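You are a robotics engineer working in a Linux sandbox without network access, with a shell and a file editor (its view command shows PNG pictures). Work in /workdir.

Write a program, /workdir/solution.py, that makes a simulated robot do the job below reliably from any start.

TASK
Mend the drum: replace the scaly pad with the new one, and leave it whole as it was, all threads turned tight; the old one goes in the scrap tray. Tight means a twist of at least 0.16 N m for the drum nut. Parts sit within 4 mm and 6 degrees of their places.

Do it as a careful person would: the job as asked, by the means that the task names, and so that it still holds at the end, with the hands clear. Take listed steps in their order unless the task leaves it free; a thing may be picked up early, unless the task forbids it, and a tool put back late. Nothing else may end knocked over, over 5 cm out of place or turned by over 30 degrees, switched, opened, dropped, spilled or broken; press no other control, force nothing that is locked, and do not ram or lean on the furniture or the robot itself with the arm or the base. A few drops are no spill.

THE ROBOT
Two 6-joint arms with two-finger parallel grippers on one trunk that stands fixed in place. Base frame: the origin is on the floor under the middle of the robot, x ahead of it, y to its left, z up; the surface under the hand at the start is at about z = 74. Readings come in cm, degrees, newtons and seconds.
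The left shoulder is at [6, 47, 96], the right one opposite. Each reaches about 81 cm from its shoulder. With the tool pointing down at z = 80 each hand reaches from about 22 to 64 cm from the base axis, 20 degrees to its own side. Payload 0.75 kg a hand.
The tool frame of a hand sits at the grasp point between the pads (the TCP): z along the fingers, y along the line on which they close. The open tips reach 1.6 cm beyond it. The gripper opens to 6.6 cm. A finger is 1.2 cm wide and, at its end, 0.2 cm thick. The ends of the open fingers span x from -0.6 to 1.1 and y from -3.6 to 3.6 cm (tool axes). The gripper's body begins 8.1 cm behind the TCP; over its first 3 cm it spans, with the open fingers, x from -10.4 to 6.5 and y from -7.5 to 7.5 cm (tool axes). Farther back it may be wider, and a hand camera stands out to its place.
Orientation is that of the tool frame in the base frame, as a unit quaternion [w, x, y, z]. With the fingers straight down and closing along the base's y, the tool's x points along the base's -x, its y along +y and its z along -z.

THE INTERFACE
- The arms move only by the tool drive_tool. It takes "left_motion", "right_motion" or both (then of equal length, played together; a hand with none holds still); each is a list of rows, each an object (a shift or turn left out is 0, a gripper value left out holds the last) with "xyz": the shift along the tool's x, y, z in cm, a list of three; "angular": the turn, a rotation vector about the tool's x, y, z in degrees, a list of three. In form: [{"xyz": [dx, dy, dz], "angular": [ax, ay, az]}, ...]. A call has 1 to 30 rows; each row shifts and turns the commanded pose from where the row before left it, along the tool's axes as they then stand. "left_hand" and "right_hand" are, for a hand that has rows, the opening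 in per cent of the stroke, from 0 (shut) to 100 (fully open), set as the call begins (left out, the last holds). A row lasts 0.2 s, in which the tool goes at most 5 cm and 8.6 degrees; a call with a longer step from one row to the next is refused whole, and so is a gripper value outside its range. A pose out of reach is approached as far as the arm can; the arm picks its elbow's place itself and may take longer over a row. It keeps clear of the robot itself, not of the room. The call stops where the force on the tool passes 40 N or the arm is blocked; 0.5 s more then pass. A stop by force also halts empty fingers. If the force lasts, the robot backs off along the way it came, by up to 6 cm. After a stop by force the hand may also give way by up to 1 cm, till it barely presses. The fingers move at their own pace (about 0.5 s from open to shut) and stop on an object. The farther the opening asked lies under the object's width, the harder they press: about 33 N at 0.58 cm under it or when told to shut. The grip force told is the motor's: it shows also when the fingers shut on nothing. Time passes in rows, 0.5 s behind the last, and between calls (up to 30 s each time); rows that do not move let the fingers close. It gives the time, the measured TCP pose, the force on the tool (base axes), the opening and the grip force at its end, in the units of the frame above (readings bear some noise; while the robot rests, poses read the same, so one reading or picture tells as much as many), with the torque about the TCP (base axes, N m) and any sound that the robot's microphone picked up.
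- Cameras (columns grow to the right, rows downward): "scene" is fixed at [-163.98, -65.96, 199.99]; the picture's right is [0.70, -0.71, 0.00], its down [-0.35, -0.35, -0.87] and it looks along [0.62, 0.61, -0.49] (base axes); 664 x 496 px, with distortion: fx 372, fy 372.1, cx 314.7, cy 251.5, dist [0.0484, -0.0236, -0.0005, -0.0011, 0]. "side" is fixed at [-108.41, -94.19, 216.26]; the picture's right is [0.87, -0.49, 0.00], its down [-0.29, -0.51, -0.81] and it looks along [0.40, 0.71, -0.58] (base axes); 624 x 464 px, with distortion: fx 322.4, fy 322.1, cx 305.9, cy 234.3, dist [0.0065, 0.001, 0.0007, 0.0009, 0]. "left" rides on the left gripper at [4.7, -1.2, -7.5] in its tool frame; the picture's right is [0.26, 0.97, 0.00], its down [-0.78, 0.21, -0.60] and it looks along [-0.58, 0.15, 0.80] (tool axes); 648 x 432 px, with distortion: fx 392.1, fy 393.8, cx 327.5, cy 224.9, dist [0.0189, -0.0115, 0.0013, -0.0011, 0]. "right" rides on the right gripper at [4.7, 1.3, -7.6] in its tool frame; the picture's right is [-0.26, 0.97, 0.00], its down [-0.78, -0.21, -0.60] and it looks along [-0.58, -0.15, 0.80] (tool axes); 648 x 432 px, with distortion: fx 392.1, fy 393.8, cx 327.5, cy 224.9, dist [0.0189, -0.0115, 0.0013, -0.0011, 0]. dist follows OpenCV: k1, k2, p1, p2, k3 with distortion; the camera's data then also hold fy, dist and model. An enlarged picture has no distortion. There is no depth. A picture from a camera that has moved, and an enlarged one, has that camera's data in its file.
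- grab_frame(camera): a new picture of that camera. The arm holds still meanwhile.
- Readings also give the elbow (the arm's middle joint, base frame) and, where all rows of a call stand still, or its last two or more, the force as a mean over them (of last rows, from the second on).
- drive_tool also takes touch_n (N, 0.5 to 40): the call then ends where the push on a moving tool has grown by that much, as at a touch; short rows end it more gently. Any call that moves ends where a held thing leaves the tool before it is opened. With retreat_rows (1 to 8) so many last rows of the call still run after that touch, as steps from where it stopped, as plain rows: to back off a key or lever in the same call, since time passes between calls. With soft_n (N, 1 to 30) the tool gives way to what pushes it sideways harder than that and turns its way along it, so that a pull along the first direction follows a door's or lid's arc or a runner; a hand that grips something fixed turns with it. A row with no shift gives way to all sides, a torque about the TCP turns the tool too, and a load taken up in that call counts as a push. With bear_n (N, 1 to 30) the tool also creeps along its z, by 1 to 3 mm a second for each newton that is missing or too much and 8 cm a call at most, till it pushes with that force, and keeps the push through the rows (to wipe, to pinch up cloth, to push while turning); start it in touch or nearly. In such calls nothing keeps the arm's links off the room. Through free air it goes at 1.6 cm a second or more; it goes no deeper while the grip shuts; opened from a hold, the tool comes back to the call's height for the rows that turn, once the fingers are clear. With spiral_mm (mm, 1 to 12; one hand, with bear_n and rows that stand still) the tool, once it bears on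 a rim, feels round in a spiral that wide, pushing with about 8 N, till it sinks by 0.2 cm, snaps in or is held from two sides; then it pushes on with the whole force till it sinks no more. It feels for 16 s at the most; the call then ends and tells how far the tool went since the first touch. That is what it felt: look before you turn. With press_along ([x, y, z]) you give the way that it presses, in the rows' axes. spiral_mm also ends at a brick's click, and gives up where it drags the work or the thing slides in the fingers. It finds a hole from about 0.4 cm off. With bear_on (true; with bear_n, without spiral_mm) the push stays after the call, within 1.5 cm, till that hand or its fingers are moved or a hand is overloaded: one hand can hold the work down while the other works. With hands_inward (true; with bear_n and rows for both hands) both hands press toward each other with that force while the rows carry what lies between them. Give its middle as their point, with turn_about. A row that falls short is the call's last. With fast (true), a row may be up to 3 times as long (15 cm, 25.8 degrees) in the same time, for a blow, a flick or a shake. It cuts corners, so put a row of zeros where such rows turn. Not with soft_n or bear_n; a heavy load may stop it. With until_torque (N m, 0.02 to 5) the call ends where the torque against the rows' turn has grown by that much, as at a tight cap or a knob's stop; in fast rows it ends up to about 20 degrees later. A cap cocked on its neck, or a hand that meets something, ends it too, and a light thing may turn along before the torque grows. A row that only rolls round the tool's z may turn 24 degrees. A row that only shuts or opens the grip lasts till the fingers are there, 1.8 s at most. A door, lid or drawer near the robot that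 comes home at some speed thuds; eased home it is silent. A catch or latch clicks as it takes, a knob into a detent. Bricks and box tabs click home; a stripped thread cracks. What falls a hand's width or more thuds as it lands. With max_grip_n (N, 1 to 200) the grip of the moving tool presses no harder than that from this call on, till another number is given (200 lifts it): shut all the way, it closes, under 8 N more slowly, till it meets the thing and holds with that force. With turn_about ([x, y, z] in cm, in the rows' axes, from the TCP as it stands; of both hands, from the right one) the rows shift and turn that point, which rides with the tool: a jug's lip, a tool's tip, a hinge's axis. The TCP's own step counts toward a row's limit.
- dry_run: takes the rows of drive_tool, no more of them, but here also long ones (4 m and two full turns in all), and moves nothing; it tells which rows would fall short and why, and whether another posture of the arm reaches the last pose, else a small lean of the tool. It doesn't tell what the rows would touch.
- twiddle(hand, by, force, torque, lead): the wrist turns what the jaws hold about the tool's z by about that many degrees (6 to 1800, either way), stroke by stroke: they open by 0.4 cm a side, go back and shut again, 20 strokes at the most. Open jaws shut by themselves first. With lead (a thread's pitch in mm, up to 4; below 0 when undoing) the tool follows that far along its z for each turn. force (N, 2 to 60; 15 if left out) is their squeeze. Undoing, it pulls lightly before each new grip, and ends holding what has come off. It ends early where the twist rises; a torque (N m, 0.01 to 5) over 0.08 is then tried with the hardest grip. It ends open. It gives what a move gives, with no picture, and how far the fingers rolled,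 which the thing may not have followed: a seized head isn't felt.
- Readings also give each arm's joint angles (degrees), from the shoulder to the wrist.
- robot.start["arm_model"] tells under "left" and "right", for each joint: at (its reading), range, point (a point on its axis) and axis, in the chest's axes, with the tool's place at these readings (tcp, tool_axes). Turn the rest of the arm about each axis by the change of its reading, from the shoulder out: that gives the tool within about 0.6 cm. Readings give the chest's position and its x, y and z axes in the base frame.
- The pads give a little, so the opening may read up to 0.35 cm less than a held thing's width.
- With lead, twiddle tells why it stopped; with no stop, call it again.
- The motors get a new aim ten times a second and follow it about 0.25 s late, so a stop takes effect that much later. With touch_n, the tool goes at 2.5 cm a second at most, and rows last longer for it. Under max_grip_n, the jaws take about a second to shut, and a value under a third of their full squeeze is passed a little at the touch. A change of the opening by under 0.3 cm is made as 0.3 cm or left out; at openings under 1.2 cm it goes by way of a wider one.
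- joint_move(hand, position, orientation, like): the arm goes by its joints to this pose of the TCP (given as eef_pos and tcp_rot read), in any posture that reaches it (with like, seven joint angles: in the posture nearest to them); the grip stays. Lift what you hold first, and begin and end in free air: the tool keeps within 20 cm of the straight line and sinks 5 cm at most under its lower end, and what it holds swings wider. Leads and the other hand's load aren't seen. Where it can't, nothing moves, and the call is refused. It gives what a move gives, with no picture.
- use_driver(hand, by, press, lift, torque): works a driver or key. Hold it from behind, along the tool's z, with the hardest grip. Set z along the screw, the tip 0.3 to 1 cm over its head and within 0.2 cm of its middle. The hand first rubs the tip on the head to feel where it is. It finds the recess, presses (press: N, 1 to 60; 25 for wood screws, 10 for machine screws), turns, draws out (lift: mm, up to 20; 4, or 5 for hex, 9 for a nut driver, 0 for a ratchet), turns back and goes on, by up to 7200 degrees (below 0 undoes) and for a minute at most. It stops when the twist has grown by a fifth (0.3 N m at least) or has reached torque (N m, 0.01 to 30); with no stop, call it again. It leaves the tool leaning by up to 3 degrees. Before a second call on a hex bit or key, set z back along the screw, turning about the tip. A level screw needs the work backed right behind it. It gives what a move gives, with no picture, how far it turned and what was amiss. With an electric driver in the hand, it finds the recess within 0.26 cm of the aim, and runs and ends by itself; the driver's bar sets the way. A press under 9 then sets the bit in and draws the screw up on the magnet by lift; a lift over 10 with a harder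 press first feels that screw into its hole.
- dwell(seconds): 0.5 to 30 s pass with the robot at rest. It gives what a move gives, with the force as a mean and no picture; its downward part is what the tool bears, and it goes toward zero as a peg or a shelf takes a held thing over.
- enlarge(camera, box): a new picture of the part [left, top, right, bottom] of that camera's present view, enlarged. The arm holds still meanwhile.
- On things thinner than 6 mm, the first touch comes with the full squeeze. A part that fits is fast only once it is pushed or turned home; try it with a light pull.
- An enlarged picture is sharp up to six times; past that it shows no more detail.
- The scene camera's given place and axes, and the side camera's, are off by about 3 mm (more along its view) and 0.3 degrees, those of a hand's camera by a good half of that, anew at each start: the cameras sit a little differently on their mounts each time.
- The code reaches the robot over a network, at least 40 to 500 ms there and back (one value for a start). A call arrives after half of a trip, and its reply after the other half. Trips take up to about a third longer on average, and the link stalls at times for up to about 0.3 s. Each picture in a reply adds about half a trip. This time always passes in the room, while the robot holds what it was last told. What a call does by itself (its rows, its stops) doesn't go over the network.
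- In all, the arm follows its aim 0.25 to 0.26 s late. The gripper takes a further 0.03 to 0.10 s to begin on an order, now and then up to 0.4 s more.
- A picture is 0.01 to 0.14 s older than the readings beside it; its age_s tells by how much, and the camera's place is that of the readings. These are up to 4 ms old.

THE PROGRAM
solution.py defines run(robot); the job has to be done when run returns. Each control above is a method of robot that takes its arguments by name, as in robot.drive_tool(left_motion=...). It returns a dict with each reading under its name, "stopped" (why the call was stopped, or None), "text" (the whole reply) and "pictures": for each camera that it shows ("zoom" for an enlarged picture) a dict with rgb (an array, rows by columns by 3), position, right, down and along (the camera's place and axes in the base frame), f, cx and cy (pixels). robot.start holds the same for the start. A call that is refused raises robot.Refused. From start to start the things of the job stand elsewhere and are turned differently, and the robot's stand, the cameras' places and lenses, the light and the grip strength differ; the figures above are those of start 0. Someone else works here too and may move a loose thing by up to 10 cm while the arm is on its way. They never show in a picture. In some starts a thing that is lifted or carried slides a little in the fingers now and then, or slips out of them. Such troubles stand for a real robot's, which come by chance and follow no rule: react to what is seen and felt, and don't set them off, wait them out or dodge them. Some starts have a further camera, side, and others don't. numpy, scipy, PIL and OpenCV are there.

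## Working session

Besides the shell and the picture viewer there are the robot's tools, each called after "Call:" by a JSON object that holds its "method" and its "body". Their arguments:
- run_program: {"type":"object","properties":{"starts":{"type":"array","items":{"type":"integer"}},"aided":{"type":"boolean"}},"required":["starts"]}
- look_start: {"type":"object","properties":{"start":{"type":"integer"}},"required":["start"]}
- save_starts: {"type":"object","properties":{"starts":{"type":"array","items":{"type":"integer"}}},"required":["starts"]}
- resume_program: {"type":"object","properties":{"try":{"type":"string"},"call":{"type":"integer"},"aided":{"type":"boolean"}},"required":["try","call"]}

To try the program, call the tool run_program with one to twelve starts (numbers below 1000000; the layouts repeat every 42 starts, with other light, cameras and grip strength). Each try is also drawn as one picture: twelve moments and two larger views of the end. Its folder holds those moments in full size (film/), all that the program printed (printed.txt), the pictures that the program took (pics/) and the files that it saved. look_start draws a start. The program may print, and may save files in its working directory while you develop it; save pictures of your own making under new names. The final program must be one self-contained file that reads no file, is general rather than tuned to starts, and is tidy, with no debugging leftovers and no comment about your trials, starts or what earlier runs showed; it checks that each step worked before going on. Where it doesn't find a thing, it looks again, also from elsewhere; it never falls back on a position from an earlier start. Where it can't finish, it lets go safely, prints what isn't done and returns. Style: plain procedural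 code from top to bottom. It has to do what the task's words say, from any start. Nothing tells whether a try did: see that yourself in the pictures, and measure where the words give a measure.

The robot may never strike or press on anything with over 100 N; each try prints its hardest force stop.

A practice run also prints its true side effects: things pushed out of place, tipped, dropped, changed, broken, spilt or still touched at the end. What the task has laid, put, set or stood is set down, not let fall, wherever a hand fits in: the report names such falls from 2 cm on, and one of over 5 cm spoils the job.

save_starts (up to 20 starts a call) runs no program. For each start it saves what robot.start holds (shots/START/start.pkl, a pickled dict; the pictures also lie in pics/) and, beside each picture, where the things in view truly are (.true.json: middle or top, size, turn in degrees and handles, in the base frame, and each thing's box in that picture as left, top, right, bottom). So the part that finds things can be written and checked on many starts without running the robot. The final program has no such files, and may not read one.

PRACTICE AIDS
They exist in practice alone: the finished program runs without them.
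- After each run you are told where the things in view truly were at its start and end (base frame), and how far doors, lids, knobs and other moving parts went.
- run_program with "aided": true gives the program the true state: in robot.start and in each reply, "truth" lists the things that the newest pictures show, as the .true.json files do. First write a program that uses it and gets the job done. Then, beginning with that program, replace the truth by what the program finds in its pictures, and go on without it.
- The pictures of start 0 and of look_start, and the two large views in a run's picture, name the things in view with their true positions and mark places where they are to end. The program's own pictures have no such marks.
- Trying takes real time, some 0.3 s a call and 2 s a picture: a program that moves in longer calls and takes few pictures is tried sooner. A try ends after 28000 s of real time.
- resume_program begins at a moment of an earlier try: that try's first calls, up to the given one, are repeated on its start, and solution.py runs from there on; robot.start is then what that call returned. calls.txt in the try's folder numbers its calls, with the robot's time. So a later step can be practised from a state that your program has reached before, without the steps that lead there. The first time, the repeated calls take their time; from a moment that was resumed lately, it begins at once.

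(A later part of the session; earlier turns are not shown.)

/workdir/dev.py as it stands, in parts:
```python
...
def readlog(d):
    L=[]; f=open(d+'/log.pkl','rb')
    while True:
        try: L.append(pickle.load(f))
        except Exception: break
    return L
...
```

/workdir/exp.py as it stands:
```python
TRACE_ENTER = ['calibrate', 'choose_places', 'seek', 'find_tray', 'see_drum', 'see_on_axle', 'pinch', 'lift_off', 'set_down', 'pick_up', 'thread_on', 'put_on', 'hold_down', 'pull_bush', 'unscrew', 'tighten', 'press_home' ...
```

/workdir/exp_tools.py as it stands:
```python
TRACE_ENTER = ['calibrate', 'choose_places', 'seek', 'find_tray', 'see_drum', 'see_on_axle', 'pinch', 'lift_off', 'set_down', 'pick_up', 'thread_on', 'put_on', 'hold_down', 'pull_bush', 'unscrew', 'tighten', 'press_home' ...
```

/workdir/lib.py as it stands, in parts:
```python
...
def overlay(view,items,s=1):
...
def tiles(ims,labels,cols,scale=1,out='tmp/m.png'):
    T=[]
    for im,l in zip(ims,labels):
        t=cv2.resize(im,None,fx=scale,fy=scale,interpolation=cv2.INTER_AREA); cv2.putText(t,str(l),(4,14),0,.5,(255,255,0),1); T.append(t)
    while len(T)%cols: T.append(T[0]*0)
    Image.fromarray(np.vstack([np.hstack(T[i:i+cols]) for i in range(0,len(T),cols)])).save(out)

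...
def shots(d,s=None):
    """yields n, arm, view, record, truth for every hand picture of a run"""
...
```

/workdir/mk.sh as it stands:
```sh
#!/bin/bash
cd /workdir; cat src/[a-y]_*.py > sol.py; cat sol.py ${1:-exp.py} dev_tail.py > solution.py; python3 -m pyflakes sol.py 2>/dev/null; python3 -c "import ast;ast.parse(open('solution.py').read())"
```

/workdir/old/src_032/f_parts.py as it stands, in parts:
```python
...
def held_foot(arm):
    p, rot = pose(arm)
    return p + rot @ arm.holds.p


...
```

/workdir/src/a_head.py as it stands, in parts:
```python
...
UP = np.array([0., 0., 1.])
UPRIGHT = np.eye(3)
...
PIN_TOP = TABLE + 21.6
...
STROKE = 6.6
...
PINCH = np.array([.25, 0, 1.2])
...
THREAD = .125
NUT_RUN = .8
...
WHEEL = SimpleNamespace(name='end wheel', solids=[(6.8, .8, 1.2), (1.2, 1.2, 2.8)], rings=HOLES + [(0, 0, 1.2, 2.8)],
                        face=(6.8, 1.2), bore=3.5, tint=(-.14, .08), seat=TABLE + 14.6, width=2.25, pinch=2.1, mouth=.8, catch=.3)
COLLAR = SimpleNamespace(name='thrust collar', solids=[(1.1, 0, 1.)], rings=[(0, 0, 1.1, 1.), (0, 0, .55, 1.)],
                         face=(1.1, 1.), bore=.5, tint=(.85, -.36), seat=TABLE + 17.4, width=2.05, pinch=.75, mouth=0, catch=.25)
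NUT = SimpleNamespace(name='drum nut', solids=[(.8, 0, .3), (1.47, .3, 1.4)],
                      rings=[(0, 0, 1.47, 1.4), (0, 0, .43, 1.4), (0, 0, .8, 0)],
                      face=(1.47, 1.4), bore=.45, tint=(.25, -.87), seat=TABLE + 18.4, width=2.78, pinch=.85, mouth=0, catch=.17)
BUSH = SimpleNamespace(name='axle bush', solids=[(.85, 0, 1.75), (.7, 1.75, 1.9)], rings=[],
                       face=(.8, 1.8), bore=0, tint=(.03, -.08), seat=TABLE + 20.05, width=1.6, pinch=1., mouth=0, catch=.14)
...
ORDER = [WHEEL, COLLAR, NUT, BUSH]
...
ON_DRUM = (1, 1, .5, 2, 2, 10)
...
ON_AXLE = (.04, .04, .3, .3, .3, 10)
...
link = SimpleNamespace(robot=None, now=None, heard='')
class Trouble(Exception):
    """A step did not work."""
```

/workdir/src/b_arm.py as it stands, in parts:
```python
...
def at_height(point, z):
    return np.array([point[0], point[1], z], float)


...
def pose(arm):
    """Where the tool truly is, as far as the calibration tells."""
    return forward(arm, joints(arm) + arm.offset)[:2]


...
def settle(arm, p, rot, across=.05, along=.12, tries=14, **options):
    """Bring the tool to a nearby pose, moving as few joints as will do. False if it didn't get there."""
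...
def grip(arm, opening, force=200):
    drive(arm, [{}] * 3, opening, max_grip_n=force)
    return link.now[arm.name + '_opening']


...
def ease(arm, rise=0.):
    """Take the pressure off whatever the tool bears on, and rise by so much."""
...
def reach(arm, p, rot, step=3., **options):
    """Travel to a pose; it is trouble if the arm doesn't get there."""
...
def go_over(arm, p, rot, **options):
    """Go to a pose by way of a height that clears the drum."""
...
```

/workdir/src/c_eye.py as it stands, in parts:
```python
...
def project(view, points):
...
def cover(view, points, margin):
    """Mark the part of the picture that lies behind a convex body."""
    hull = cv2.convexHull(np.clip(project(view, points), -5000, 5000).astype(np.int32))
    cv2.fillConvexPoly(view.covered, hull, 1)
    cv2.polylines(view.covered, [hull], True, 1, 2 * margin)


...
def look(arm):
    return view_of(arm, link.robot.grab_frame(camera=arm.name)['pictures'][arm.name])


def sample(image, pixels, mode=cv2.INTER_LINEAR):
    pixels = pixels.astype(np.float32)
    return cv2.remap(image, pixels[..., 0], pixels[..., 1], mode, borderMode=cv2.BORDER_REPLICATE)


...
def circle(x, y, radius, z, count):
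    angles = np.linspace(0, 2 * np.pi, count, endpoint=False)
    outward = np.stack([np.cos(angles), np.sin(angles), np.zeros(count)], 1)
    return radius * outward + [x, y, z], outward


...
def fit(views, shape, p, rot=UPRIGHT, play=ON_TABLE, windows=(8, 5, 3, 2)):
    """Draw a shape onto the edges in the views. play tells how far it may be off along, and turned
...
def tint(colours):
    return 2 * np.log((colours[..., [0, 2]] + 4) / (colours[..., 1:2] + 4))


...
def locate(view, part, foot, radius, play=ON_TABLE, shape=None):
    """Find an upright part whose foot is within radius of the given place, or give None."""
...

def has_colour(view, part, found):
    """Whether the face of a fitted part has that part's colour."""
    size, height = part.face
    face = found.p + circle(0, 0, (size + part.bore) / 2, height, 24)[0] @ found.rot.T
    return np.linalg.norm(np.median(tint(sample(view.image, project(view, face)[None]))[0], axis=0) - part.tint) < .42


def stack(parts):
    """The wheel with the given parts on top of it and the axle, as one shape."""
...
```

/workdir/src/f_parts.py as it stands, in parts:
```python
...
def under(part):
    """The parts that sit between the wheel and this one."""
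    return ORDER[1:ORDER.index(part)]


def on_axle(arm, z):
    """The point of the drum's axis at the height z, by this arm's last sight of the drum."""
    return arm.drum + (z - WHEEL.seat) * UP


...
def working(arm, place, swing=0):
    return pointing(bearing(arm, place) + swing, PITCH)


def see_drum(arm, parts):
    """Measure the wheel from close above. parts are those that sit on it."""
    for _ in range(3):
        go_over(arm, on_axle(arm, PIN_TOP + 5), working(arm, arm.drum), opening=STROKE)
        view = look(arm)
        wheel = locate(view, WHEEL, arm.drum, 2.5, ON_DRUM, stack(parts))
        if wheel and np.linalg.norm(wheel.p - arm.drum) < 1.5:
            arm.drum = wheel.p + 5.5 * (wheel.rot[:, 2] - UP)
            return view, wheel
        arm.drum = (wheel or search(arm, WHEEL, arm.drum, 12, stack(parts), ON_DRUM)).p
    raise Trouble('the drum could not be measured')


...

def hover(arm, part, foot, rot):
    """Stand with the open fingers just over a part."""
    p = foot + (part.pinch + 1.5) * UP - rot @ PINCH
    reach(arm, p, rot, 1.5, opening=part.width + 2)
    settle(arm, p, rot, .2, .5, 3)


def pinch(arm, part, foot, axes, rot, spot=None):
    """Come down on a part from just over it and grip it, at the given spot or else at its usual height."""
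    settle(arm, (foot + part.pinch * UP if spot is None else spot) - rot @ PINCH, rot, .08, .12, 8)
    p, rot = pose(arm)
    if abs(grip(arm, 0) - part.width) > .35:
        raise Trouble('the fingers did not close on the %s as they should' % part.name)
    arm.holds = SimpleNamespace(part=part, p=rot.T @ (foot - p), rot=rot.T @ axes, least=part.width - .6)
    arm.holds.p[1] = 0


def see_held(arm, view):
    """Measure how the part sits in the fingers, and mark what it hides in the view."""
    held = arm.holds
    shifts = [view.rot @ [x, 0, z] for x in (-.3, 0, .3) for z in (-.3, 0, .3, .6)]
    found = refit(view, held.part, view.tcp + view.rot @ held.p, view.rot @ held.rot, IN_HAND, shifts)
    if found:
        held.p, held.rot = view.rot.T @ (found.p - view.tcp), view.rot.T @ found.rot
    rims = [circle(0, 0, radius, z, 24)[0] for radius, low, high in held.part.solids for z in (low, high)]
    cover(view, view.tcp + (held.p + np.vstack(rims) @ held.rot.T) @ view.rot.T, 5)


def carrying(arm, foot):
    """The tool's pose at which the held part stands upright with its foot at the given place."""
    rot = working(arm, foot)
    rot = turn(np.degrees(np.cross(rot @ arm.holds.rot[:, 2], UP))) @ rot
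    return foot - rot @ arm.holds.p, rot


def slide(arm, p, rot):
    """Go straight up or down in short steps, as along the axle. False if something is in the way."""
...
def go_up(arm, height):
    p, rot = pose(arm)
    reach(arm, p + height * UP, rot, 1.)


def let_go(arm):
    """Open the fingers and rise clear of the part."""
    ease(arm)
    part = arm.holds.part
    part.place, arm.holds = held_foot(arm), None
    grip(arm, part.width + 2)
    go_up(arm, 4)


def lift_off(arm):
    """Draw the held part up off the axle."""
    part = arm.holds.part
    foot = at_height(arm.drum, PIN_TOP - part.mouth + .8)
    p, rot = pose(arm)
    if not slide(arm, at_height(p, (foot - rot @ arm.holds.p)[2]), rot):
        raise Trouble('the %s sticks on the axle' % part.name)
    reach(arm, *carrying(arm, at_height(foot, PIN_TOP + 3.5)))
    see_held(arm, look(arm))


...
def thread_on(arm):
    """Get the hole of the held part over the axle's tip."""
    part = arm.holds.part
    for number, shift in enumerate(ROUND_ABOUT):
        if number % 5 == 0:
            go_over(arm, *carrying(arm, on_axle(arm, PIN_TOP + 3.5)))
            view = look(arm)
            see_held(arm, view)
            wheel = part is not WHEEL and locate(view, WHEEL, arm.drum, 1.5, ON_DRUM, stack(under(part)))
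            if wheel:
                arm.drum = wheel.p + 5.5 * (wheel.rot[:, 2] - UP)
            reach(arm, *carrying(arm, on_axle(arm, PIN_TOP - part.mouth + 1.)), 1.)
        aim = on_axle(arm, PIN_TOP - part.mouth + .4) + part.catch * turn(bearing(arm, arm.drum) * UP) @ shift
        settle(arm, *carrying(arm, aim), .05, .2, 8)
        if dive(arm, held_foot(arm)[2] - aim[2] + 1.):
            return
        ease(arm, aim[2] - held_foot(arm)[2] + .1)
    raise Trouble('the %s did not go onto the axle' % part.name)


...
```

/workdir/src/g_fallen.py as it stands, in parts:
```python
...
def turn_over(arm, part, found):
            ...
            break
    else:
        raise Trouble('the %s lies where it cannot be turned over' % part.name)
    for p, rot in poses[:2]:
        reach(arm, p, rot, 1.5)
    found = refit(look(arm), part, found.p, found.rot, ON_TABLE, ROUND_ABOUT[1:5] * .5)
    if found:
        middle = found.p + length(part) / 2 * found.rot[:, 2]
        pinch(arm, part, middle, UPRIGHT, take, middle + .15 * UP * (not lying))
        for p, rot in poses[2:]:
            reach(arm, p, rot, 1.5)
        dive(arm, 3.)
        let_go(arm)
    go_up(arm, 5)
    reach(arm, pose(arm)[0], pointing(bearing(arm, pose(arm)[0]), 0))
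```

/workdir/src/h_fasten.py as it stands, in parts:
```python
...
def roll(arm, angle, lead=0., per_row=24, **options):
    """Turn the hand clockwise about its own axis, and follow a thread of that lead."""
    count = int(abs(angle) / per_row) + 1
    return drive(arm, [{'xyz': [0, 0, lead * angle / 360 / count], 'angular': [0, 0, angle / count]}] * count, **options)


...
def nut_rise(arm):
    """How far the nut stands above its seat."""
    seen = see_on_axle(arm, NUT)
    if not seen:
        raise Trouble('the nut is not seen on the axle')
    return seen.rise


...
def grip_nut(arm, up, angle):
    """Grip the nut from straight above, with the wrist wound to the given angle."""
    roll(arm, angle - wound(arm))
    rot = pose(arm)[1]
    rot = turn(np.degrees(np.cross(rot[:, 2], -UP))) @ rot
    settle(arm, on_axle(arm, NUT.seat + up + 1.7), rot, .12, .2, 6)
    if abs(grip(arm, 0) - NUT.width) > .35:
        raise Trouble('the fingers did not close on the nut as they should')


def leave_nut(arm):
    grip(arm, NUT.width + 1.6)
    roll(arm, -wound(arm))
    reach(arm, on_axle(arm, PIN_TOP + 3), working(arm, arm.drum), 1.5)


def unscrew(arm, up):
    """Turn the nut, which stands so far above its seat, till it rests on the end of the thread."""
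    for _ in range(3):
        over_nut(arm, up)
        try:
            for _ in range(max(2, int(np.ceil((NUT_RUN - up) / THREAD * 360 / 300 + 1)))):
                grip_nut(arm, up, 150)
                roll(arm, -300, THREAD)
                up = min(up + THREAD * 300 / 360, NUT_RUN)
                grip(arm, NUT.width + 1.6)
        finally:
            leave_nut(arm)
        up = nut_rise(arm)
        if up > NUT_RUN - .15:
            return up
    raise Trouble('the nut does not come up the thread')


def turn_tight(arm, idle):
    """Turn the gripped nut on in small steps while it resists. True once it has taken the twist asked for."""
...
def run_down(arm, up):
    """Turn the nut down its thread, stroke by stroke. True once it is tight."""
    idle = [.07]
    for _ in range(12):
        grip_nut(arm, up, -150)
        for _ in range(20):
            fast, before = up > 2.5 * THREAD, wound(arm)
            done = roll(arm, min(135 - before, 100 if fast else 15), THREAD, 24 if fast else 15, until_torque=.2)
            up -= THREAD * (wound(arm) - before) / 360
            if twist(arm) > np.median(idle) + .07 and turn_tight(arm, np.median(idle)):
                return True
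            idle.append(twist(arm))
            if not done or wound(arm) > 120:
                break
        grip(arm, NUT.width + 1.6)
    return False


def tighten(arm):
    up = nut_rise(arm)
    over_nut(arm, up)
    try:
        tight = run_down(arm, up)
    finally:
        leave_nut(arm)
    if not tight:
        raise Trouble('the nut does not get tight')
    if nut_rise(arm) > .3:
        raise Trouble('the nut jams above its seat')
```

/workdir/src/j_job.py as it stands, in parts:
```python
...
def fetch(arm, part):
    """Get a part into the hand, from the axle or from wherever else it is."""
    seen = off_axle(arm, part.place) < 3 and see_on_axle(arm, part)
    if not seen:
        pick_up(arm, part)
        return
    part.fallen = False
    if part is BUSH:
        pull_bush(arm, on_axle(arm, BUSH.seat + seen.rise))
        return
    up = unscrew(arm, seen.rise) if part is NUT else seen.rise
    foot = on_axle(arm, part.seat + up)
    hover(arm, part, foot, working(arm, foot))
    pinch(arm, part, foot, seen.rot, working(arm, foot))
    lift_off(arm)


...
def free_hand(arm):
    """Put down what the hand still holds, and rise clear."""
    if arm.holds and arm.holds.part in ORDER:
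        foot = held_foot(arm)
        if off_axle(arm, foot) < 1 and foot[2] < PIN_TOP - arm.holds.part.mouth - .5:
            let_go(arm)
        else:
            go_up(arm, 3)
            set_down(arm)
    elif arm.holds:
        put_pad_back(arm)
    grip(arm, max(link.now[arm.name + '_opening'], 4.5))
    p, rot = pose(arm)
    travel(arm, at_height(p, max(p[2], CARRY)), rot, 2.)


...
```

```bash
cd /workdir; cat > wds.py <<'E'
from lib import *
def dataset(pats):
    out=[]
    for d in sorted(sum([glob.glob('runs/'+a+'*') for a in pats],[])):
        if '034_start11' in d: continue
        T={}
        truths={}
        for n,name,k,r in readlog(d):
            for t in r.get('truth') or []: T[t['name']]=t
            if name=='grab_frame': truths[n]=dict(T)
        for n,arm,v,r,_ in shots(d):
            T=truths[n]; W=r['where']
            if W and W[-1] in('see_drum','thread_on') and np.linalg.norm(np.array(T['end wheel']['centre'])-T['drum cage']['centre'])<4.8 and T['drum cage']['tilt']<1:
                on=[p for p in (COLLAR,NUT,BUSH) if (p.name not in T or np.hypot(*(np.array(T[p.name]['centre'])-T['drum cage']['centre'])[:2])<.5) and not (arm.holds and arm.holds.part is p)]
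                if arm.holds:
                    held=arm.holds; rims=[circle(0,0,ra,z,24)[0] for ra,lo,hi in held.part.solids for z in (lo,hi)]
                    cover(v,v.tcp+(held.p+np.vstack(rims)@held.rot.T)@v.rot.T,5)
                out.append(SimpleNamespace(d=d[5:],n=n,v=v,on=on,drum=arm.drum.copy(),T=T,W=W,held=arm.holds))
    return out
E
python3 - <<'E'
from wds import *
S=dataset(['034']); print(len(S)); ims=[];lab=[]; seen=set()
for s in S:
    f=locate(s.v,WHEEL,s.drum,2.5,ON_DRUM,stack(s.on)); s.f=f
import collections
g=collections.defaultdict(list)
for s in S: g[s.d].append('%d:%s'%(len(s.on),'%.2f'%s.f.support+('!' if np.degrees(np.hypot(*s.f.rot[:2,2]))>1.3 else '') if s.f else 'None'))
for k in g: print(k,' '.join(g[k]))
for s in S:
    key=(s.d,len(s.on))
    if key in [('034_start10',3),('034_start12',3),('034_start12',2),('034_start14',2),('034_start7',3),('034_start10',1)] and key not in seen and not s.held:
        seen.add(key); ims.append(overlay(s.v,[(stack(s.on),s.f)],1)); lab.append('%s %d'%(s.d,s.n))
tiles(ims,lab,3,.95)
E
```

```text
137
034_start10 3:0.84 3:0.84 3:0.83 3:0.83 3:0.86 3:0.84 3:0.82 3:0.83 2:0.88 2:0.77 2:0.56! 2:0.62 2:0.72 1:0.90 0:0.92 0:None 0:0.91 0:0.93 1:0.78 1:0.79 0:0.92 1:0.80 1:0.77 2:None 2:0.71 2:0.85 2:0.83 3:0.82 3:0.85
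034_start12 3:0.72 3:0.76 2:0.73 2:0.58! 1:0.74 0:0.81 0:0.87 0:None 1:0.73 1:0.58! 2:None 2:None 2:0.77 2:0.73 3:0.75 3:0.72 3:0.73 3:0.70 3:0.72 3:0.72 3:0.73 3:0.70 3:0.69
034_start13 3:0.87 2:0.87 2:0.74 1:0.92 0:0.93 0:0.93 0:0.88 1:0.87 1:0.84 2:0.62! 2:0.73 2:0.93 2:0.87 3:0.84
034_start14 3:0.78 2:0.82 2:0.58! 1:0.81 0:0.91 0:0.88 0:0.84 1:0.84 1:0.79 2:0.62 2:0.56! 2:0.66! 2:0.82 2:0.74 3:0.77 3:0.80 3:0.75 3:0.74 3:0.76 3:0.75
034_start7 3:0.84 3:0.87 2:0.91 2:0.74 2:0.60! 2:0.75 1:0.84 0:0.94 0:0.91 0:0.91 1:0.88 1:0.87 2:0.74 2:0.59! 2:0.85 2:0.89 3:0.83 3:0.84 3:0.86 3:0.84 3:0.85 3:0.85 3:0.85 3:0.87
034_start8 3:0.77 2:0.73 2:None 1:0.77 0:0.84 0:0.82 0:0.82 1:0.74 1:0.66 2:None 2:0.57! 2:0.61! 2:None 2:0.57! 1:0.76 2:0.55! 2:0.59! 2:0.57! 2:0.76 2:0.71 3:0.74 3:0.74 3:0.73 3:0.75 3:0.70 2:None 3:0.74
```

View /workdir/tmp/m.png

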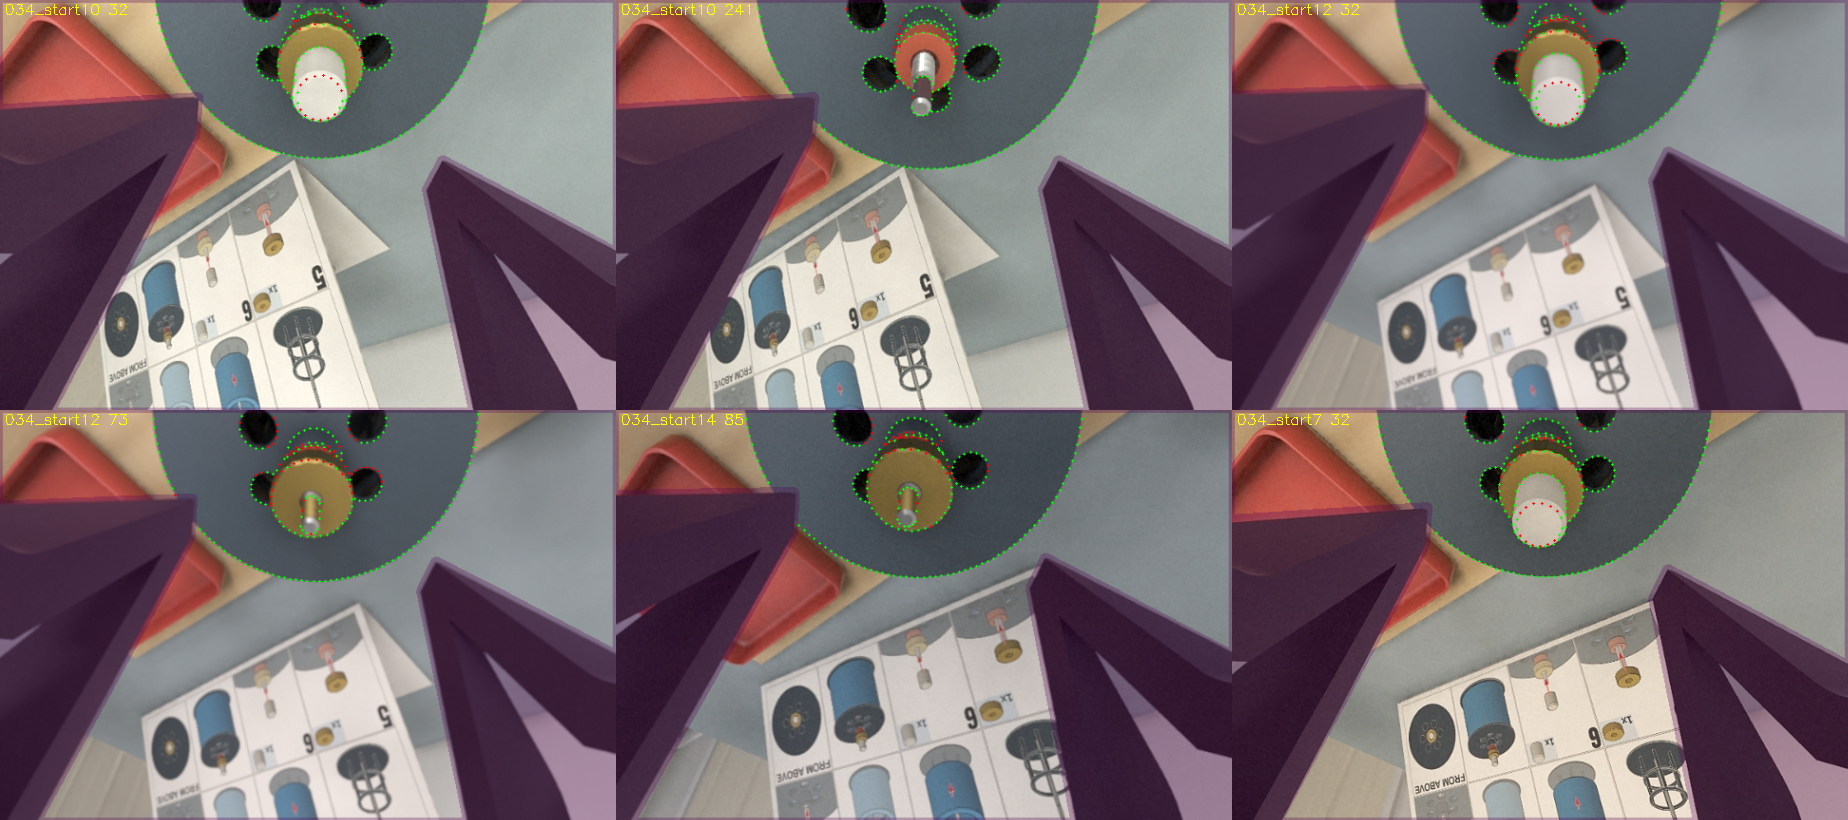

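```bash
cd /workdir; python3 - <<'E'
def sub(f,a,b,cnt=1):
    s=open(f).read(); assert a in s,(f,a); open(f,'w').write(s.replace(a,b,cnt))
f='src/c_eye.py'
s=open(f).read(); i=s.index('def has_colour')
open(f,'w').write(s[:i]+'''def stack(parts, up=0.):
    """The wheel, the axle and the given parts on it, the last so far above its seat, as one shape."""
    solids, rings = list(WHEEL.solids), list(WHEEL.rings)
    for part in parts:
        rise = part.seat - WHEEL.seat + up * (part is parts[-1])
        solids += [(radius, low + rise, high + rise) for radius, low, high in part.solids]
        rings += [(x, y, radius, z + rise) for x, y, radius, z in part.rings[:1]]
    if BUSH not in parts:
        solids.append((.3, PIN_TOP - 1.6 - WHEEL.seat, PIN_TOP - .1 - WHEEL.seat))
    return SimpleNamespace(solids=solids, rings=rings)
''')
E
cat > t1.py <<'E'
from wds import *
import time
S=dataset(['034','032_start1','030_start0']); g={}
for s in S:
    if s.held or not s.on: continue
    part=s.on[-1]; below=s.on[:-1]; tr=s.T[part.name]['centre'][2]-{'thrust collar':91.9,'drum nut':93.1,'axle bush':95.0}[part.name] if part.name in s.T else 0
    t=time.time(); R=[]
    for up in (None,0,.4,.8):
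        sh=stack(below) if up is None else stack(s.on,up)
        f=locate(s.v,WHEEL,s.drum,2.5,ON_DRUM,sh); R.append(f)
    m=[f.merit if f else -99 for f in R]; b=int(np.argmax(m)); f=R[b]
    top=f.p+5.5*(f.rot[:,2]-UP); up=(0,0,.4,.8)[b]
    p=fit([s.v],part,f.p+(part.seat-WHEEL.seat+up)*f.rot[:,2],f.rot,ON_AXLE,(5,3,2))
    g.setdefault(s.d,[]).append('%s %.1f %s up %.2f sup %.2f tilt %.1f'%(part.name[-4:],tr,m,p.p[2]-f.p[2]-part.seat+WHEEL.seat,f.support,np.degrees(np.hypot(*f.rot[:2,2]))))
print(time.time()-t)
for k in g:
    seen={}
    for x in g[k]: seen.setdefault(x[:8],x)
    if k in('034_start12','034_start8','034_start10','034_start14'): print(k); print('\n'.join('  '+x for x in seen.values()))
E
python3 t1.py
```

```text
1.3047292232513428
034_start10
  bush 0.0 [-99, np.int64(147), np.int64(109), np.int64(26)] up 0.02 sup 0.84 tilt 0.1
   nut 0.0 [np.int64(106), np.int64(170), np.int64(102), np.int64(101)] up 0.06 sup 0.88 tilt 0.4
   nut 0.8 [np.int64(86), np.int64(103), np.int64(69), np.int64(142)] up 0.83 sup 0.85 tilt 0.3
  llar 0.0 [np.int64(136), np.int64(178), np.int64(115), np.int64(125)] up 0.03 sup 0.90 tilt 0.3
034_start12
  bush 0.0 [np.int64(74), np.int64(98), np.int64(68), -99] up 0.10 sup 0.72 tilt 0.1
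   nut 0.0 [np.int64(63), np.int64(104), np.int64(70), np.int64(45)] up 0.15 sup 0.73 tilt 0.1
   nut 0.8 [np.int64(44), np.int64(33), np.int64(53), np.int64(85)] up 0.90 sup 0.73 tilt 0.3
  llar 0.0 [np.int64(77), np.int64(100), np.int64(77), np.int64(66)] up 0.16 sup 0.74 tilt 0.5
034_start14
  bush 0.0 [np.int64(102), np.int64(135), np.int64(107), -99] up 0.06 sup 0.78 tilt 0.0
   nut 0.0 [np.int64(75), np.int64(139), np.int64(74), np.int64(71)] up 0.09 sup 0.82 tilt 0.6
   nut 0.8 [np.int64(58), np.int64(30), np.int64(79), np.int64(115)] up 0.85 sup 0.82 tilt 0.4
  llar 0.0 [np.int64(112), np.int64(139), np.int64(121), np.int64(111)] up 0.13 sup 0.81 tilt 0.3
034_start8
  bush 0.0 [np.int64(92), np.int64(122), np.int64(84), np.int64(22)] up 0.07 sup 0.77 tilt 0.1
   nut 0.0 [np.int64(65), np.int64(109), np.int64(72), np.int64(53)] up 0.12 sup 0.73 tilt 0.5
   nut 0.8 [-99, -99, np.int64(57), np.int64(116)] up 0.89 sup 0.77 tilt 0.2
  llar 0.0 [np.int64(92), np.int64(110), np.int64(105), np.int64(79)] up 0.16 sup 0.77 tilt 0.4
```

```bash
cd /workdir; python3 - <<'E'
def sub(f,a,b,cnt=1):
    s=open(f).read(); assert a in s,(f,a); open(f,'w').write(s.replace(a,b,cnt))
def between(f,a,b,new):
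    s=open(f).read(); i=s.index(a); j=s.index(b,i) if b else len(s); open(f,'w').write(s[:i]+new+s[j:])
f='src/f_parts.py'
between(f,'def see_drum','def hover','''def note_drum(arm, wheel):
    """Take the axle's place, at the height of its thread, from a close sight of the wheel."""
    arm.drum = wheel.p + 5.5 * (wheel.rot[:, 2] - UP)


def see_on_axle(arm, part):
    """Measure the drum from close above. Gives the wheel's axes and how far the part stands above its
    seat, or None if the part isn't on the axle."""
    ups = [None] if part is WHEEL else [None, 0., .3, .6, .9]
    shapes = [stack(under(part)) if up is None else stack(under(part) + [part], up) for up in ups]
    for attempt in range(3):
        go_over(arm, on_axle(arm, PIN_TOP + 5 + 2 * attempt), working(arm, arm.drum), opening=STROKE)
        view = look(arm)
        fits = [locate(view, WHEEL, arm.drum, 2.5, ON_DRUM, shape) for shape in shapes]
        wheel, up = max(zip(fits, ups), key=lambda pair: pair[0].merit if pair[0] else 0)
        if wheel and abs(wheel.p[2] - WHEEL.seat) < 1.5:
            note_drum(arm, wheel)
            break
    else:
        if part is WHEEL:
            return None
        raise Trouble('the drum could not be measured')
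    if part is WHEEL:
        return SimpleNamespace(rot=wheel.rot, rise=wheel.p[2] - WHEEL.seat)
    if up is not None:
        found = fit([view], part, wheel.p + (part.seat - WHEEL.seat + up) * wheel.rot[:, 2], wheel.rot, ON_AXLE, (5, 3, 2))
        return SimpleNamespace(rot=UPRIGHT, rise=found.p[2] - wheel.p[2] + WHEEL.seat - part.seat)


''')
between(f,'def pinch(','def see_held','''def close_on(arm, part, foot, axes=UPRIGHT):
    p, rot = pose(arm)
    if abs(grip(arm, 0) - part.width) > .35:
        raise Trouble('the fingers did not close on the %s as they should' % part.name)
    arm.holds = SimpleNamespace(part=part, p=rot.T @ (foot - p) * [1, 0, 1], rot=rot.T @ axes, least=part.width - .6)


def pinch(arm, part, foot, axes, rot):
    """Come down on a part from just over it and grip it."""
    settle(arm, foot + part.pinch * UP - rot @ PINCH, rot, .08, .12, 8)
    close_on(arm, part, foot, axes)


''')
between(f,'def let_go','def lift_off','''def open_on(arm, gap):
    """Open the fingers by so much."""
    part = arm.holds.part
    part.place, arm.holds = held_foot(arm), None
    grip(arm, part.width + gap)


def let_go(arm):
    ease(arm)
    open_on(arm, 2)
    go_up(arm, 4)


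def see_wheel_below(arm):
    """With a part in the hand, measure that part and the wheel under it."""
    view, part = look(arm), arm.holds.part
    see_held(arm, view)
    return part is not WHEEL and locate(view, WHEEL, arm.drum, 1.5, ON_DRUM, stack(under(part)))


''')
sub(f,'''    p, rot = pose(arm)
    if not slide(arm, at_height(p, (foot''','''    p, rot = pose(arm)
    if part is NUT:
        slide(arm, p + 1.2 * UP, rot)
        wheel = see_wheel_below(arm)
        if wheel and wheel.p[2] > arm.drum[2] + .55:
            slide(arm, p, rot)
            raise Trouble('the nut is still on its thread')
    if not slide(arm, at_height(p, (foot''')
between(f,'''            view = look(arm)
            see_held(arm, view)
            wheel = part is''','            reach(arm, *carrying(arm, on_axle(arm, PIN_TOP - part.mouth + 1.))','''            wheel = see_wheel_below(arm)
            if wheel:
                note_drum(arm, wheel)
''')
f='src/h_fasten.py'
sub(f,'''    if abs(grip(arm, 0) - NUT.width) > .35:
        raise Trouble('the fingers did not close on the nut as they should')
''','''    close_on(arm, NUT, on_axle(arm, NUT.seat + up))
''')
sub(f,'''def leave_nut(arm):
    grip(arm, NUT.width + 1.6)
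''','''def leave_nut(arm):
''')
between(f,'''        try:
            for _ in range(max(2''','        up = nut_rise(arm)','''        for _ in range(max(2, int(np.ceil((NUT_RUN - up) / THREAD * 360 / 300 + 1.8)))):
            grip_nut(arm, up, 150)
            roll(arm, -300, THREAD)
            open_on(arm, 1.6)
            up = min(up + THREAD * 300 / 360, NUT_RUN)
        leave_nut(arm)
''')
sub(f,'''and turn_tight(arm, np.median(idle)):
                return True''','''and turn_tight(arm, np.median(idle)):
                open_on(arm, 1.6)
                return True''')
sub(f,'''        grip(arm, NUT.width + 1.6)
    return False''','''        open_on(arm, 1.6)
    return False''')
sub(f,'''    try:
        tight = run_down(arm, up)
    finally:
        leave_nut(arm)
''','''    tight = run_down(arm, up)
    leave_nut(arm)
''')
f='src/j_job.py'
sub(f,'''    grip(arm, max(link.now[arm.name + '_opening'], 4.5))
''','''    if link.now[arm.name + '_opening'] > .3:
        grip(arm, link.now[arm.name + '_opening'] + 1)
''')
sub(f,'''    foot = on_axle(arm, part.seat + up)
    hover''','''    foot = on_axle(arm, part.seat + up)
    hover''')
sub(f,"up = unscrew(arm, seen.rise) if part is NUT else seen.rise","up = unscrew(arm, seen.rise) if part is NUT else seen.rise * (part is not WHEEL)")
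f='src/g_fallen.py'
sub(f,'''        pinch(arm, part, middle, UPRIGHT, take, middle + .15 * UP * (not lying))
''','''        settle(arm, middle + .15 * UP * (not lying) - take @ PINCH, take, .1, .12, 8)
        close_on(arm, part, middle)
''')
E
sed -i "s/, 'has_colour'//" exp_tools.py exp.py; ./mk.sh
cat > t1.py <<'E'
from wds import *
S=dataset(['034','032_start1']); bad=0; M=[]
for s in S:
    if s.held or len(s.on)==3: continue
    part=ORDER[len(s.on)+1]; up0=s.T['drum nut']['centre'][2]-93.1 if len(s.on)==2 else 0
    if up0>.2: continue
    R=[locate(s.v,WHEEL,s.drum,2.5,ON_DRUM,stack(s.on) if up is None else stack(s.on+[part],up)) for up in (None,0,.3,.6,.9)]
    m=[int(f.merit) if f else 0 for f in R]; M.append(m[0]-max(m[1:]))
    if m[0]-max(m[1:])<10: print(s.d,s.n,part.name,m)
print(np.sort(M))
E
python3 t1.py; grep -A12 "> turn_tight" runs/034_start1[23]/notes.txt | grep "roll\|turn_tight" | cut -c1-130 | sed -E 's/ +/ /g' | head -30
```

```text
032_start11 175 drum nut [39, 35, 24, 35, 28]
032_start12 176 drum nut [81, 72, 53, 47, 58]
034_start10 464 thrust collar [0, 115, 27, 108, 0]
[-115    4    9   15   16   17   18   20   20   21   21   22   23   23   26   26   27   27   30   30   32   33   34   36   39   41   41   42   44   44   45   46   46   47   48   50   51   51   52
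   52   52   52   52   53   56   56   58   59   61   61   65   68   71]
runs/034_start12/notes.txt: 600 843.5 > turn_tight [left,0.07]
runs/034_start12/notes.txt- 601 844.4 roll [left,4,0.12] -> True (1) j5 94 twist 0.11 load 0.1 [41.94 3.87 93.97]
runs/034_start12/notes.txt- 602 845.2 roll [left,4,0.12] -> True (1) j5 98 twist 0.10 load 0.1 [42. 3.85 93.95]
runs/034_start12/notes.txt- 602 845.2 turn_tight -> False (2) 
runs/034_start12/notes.txt- 603 846.3 roll [left,15,0.12,15] -> True (1) j5 112 twist 0.34 load -0.0 [42.12 3.88 93.98]
runs/034_start12/notes.txt: 603 846.3 > turn_tight [left,0.07]
runs/034_start12/notes.txt- 604 847.2 roll [left,4,0.12] -> True (1) j5 116 twist 0.34 load 0.4 [42.12 3.91 93.98]
runs/034_start12/notes.txt- 604 847.2 turn_tight -> True (1) 
runs/034_start12/notes.txt- 606 850.5 roll [left,-116.78] -> True (1) j5 1 twist -0.02 load 1.1 [42.04 3.88 93.84]
runs/034_start13/notes.txt: 618 891.2 > turn_tight [right,0.08]
runs/034_start13/notes.txt- 619 892.1 roll [right,4,0.12] -> True (1) j5 34 twist 0.22 load -1.7 [36.6 -1.59 94.44]
runs/034_start13/notes.txt- 620 893.1 roll [right,4,0.12] -> True (1) j5 38 twist 0.25 load -1.5 [36.61 -1.6 94.43]
runs/034_start13/notes.txt- 621 894.0 roll [right,4,0.12] -> True (1) j5 41 twist 0.31 load -0.8 [36.6 -1.59 94.44]
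runs/034_start13/notes.txt- 622 894.9 roll [right,4,0.12] -> True (1) j5 45 twist 0.36 load -1.0 [36.61 -1.6 94.44]
runs/034_start13/notes.txt- 622 894.9 turn_tight -> True (4) 
runs/034_start13/notes.txt- 624 897.6 roll [right,-46.22] -> True (1) j5 1 twist -0.08 load 0.1 [36.71 -1.61 94.44]
```

```bash
cd /workdir; python3 - <<'E'
def sub(f,a,b,cnt=1):
    s=open(f).read(); assert a in s,(f,a); open(f,'w').write(s.replace(a,b,cnt))
sub('src/c_eye.py','def stack(','''def has_colour(view, part, found):
    """Whether the face of a fitted part has that part's colour."""
    size, height = part.face
    face = found.p + circle(0, 0, (size + part.bore) / 2, height, 24)[0] @ found.rot.T
    return np.linalg.norm(np.median(tint(sample(view.image, project(view, face)[None]))[0], axis=0) - part.tint) < .42


def stack(''')
sub('src/f_parts.py','''        return SimpleNamespace(rot=UPRIGHT, rise''','''        if has_colour(view, part, found):
            return SimpleNamespace(rot=UPRIGHT, rise''')
E
./mk.sh
```

```text
(no output)
```

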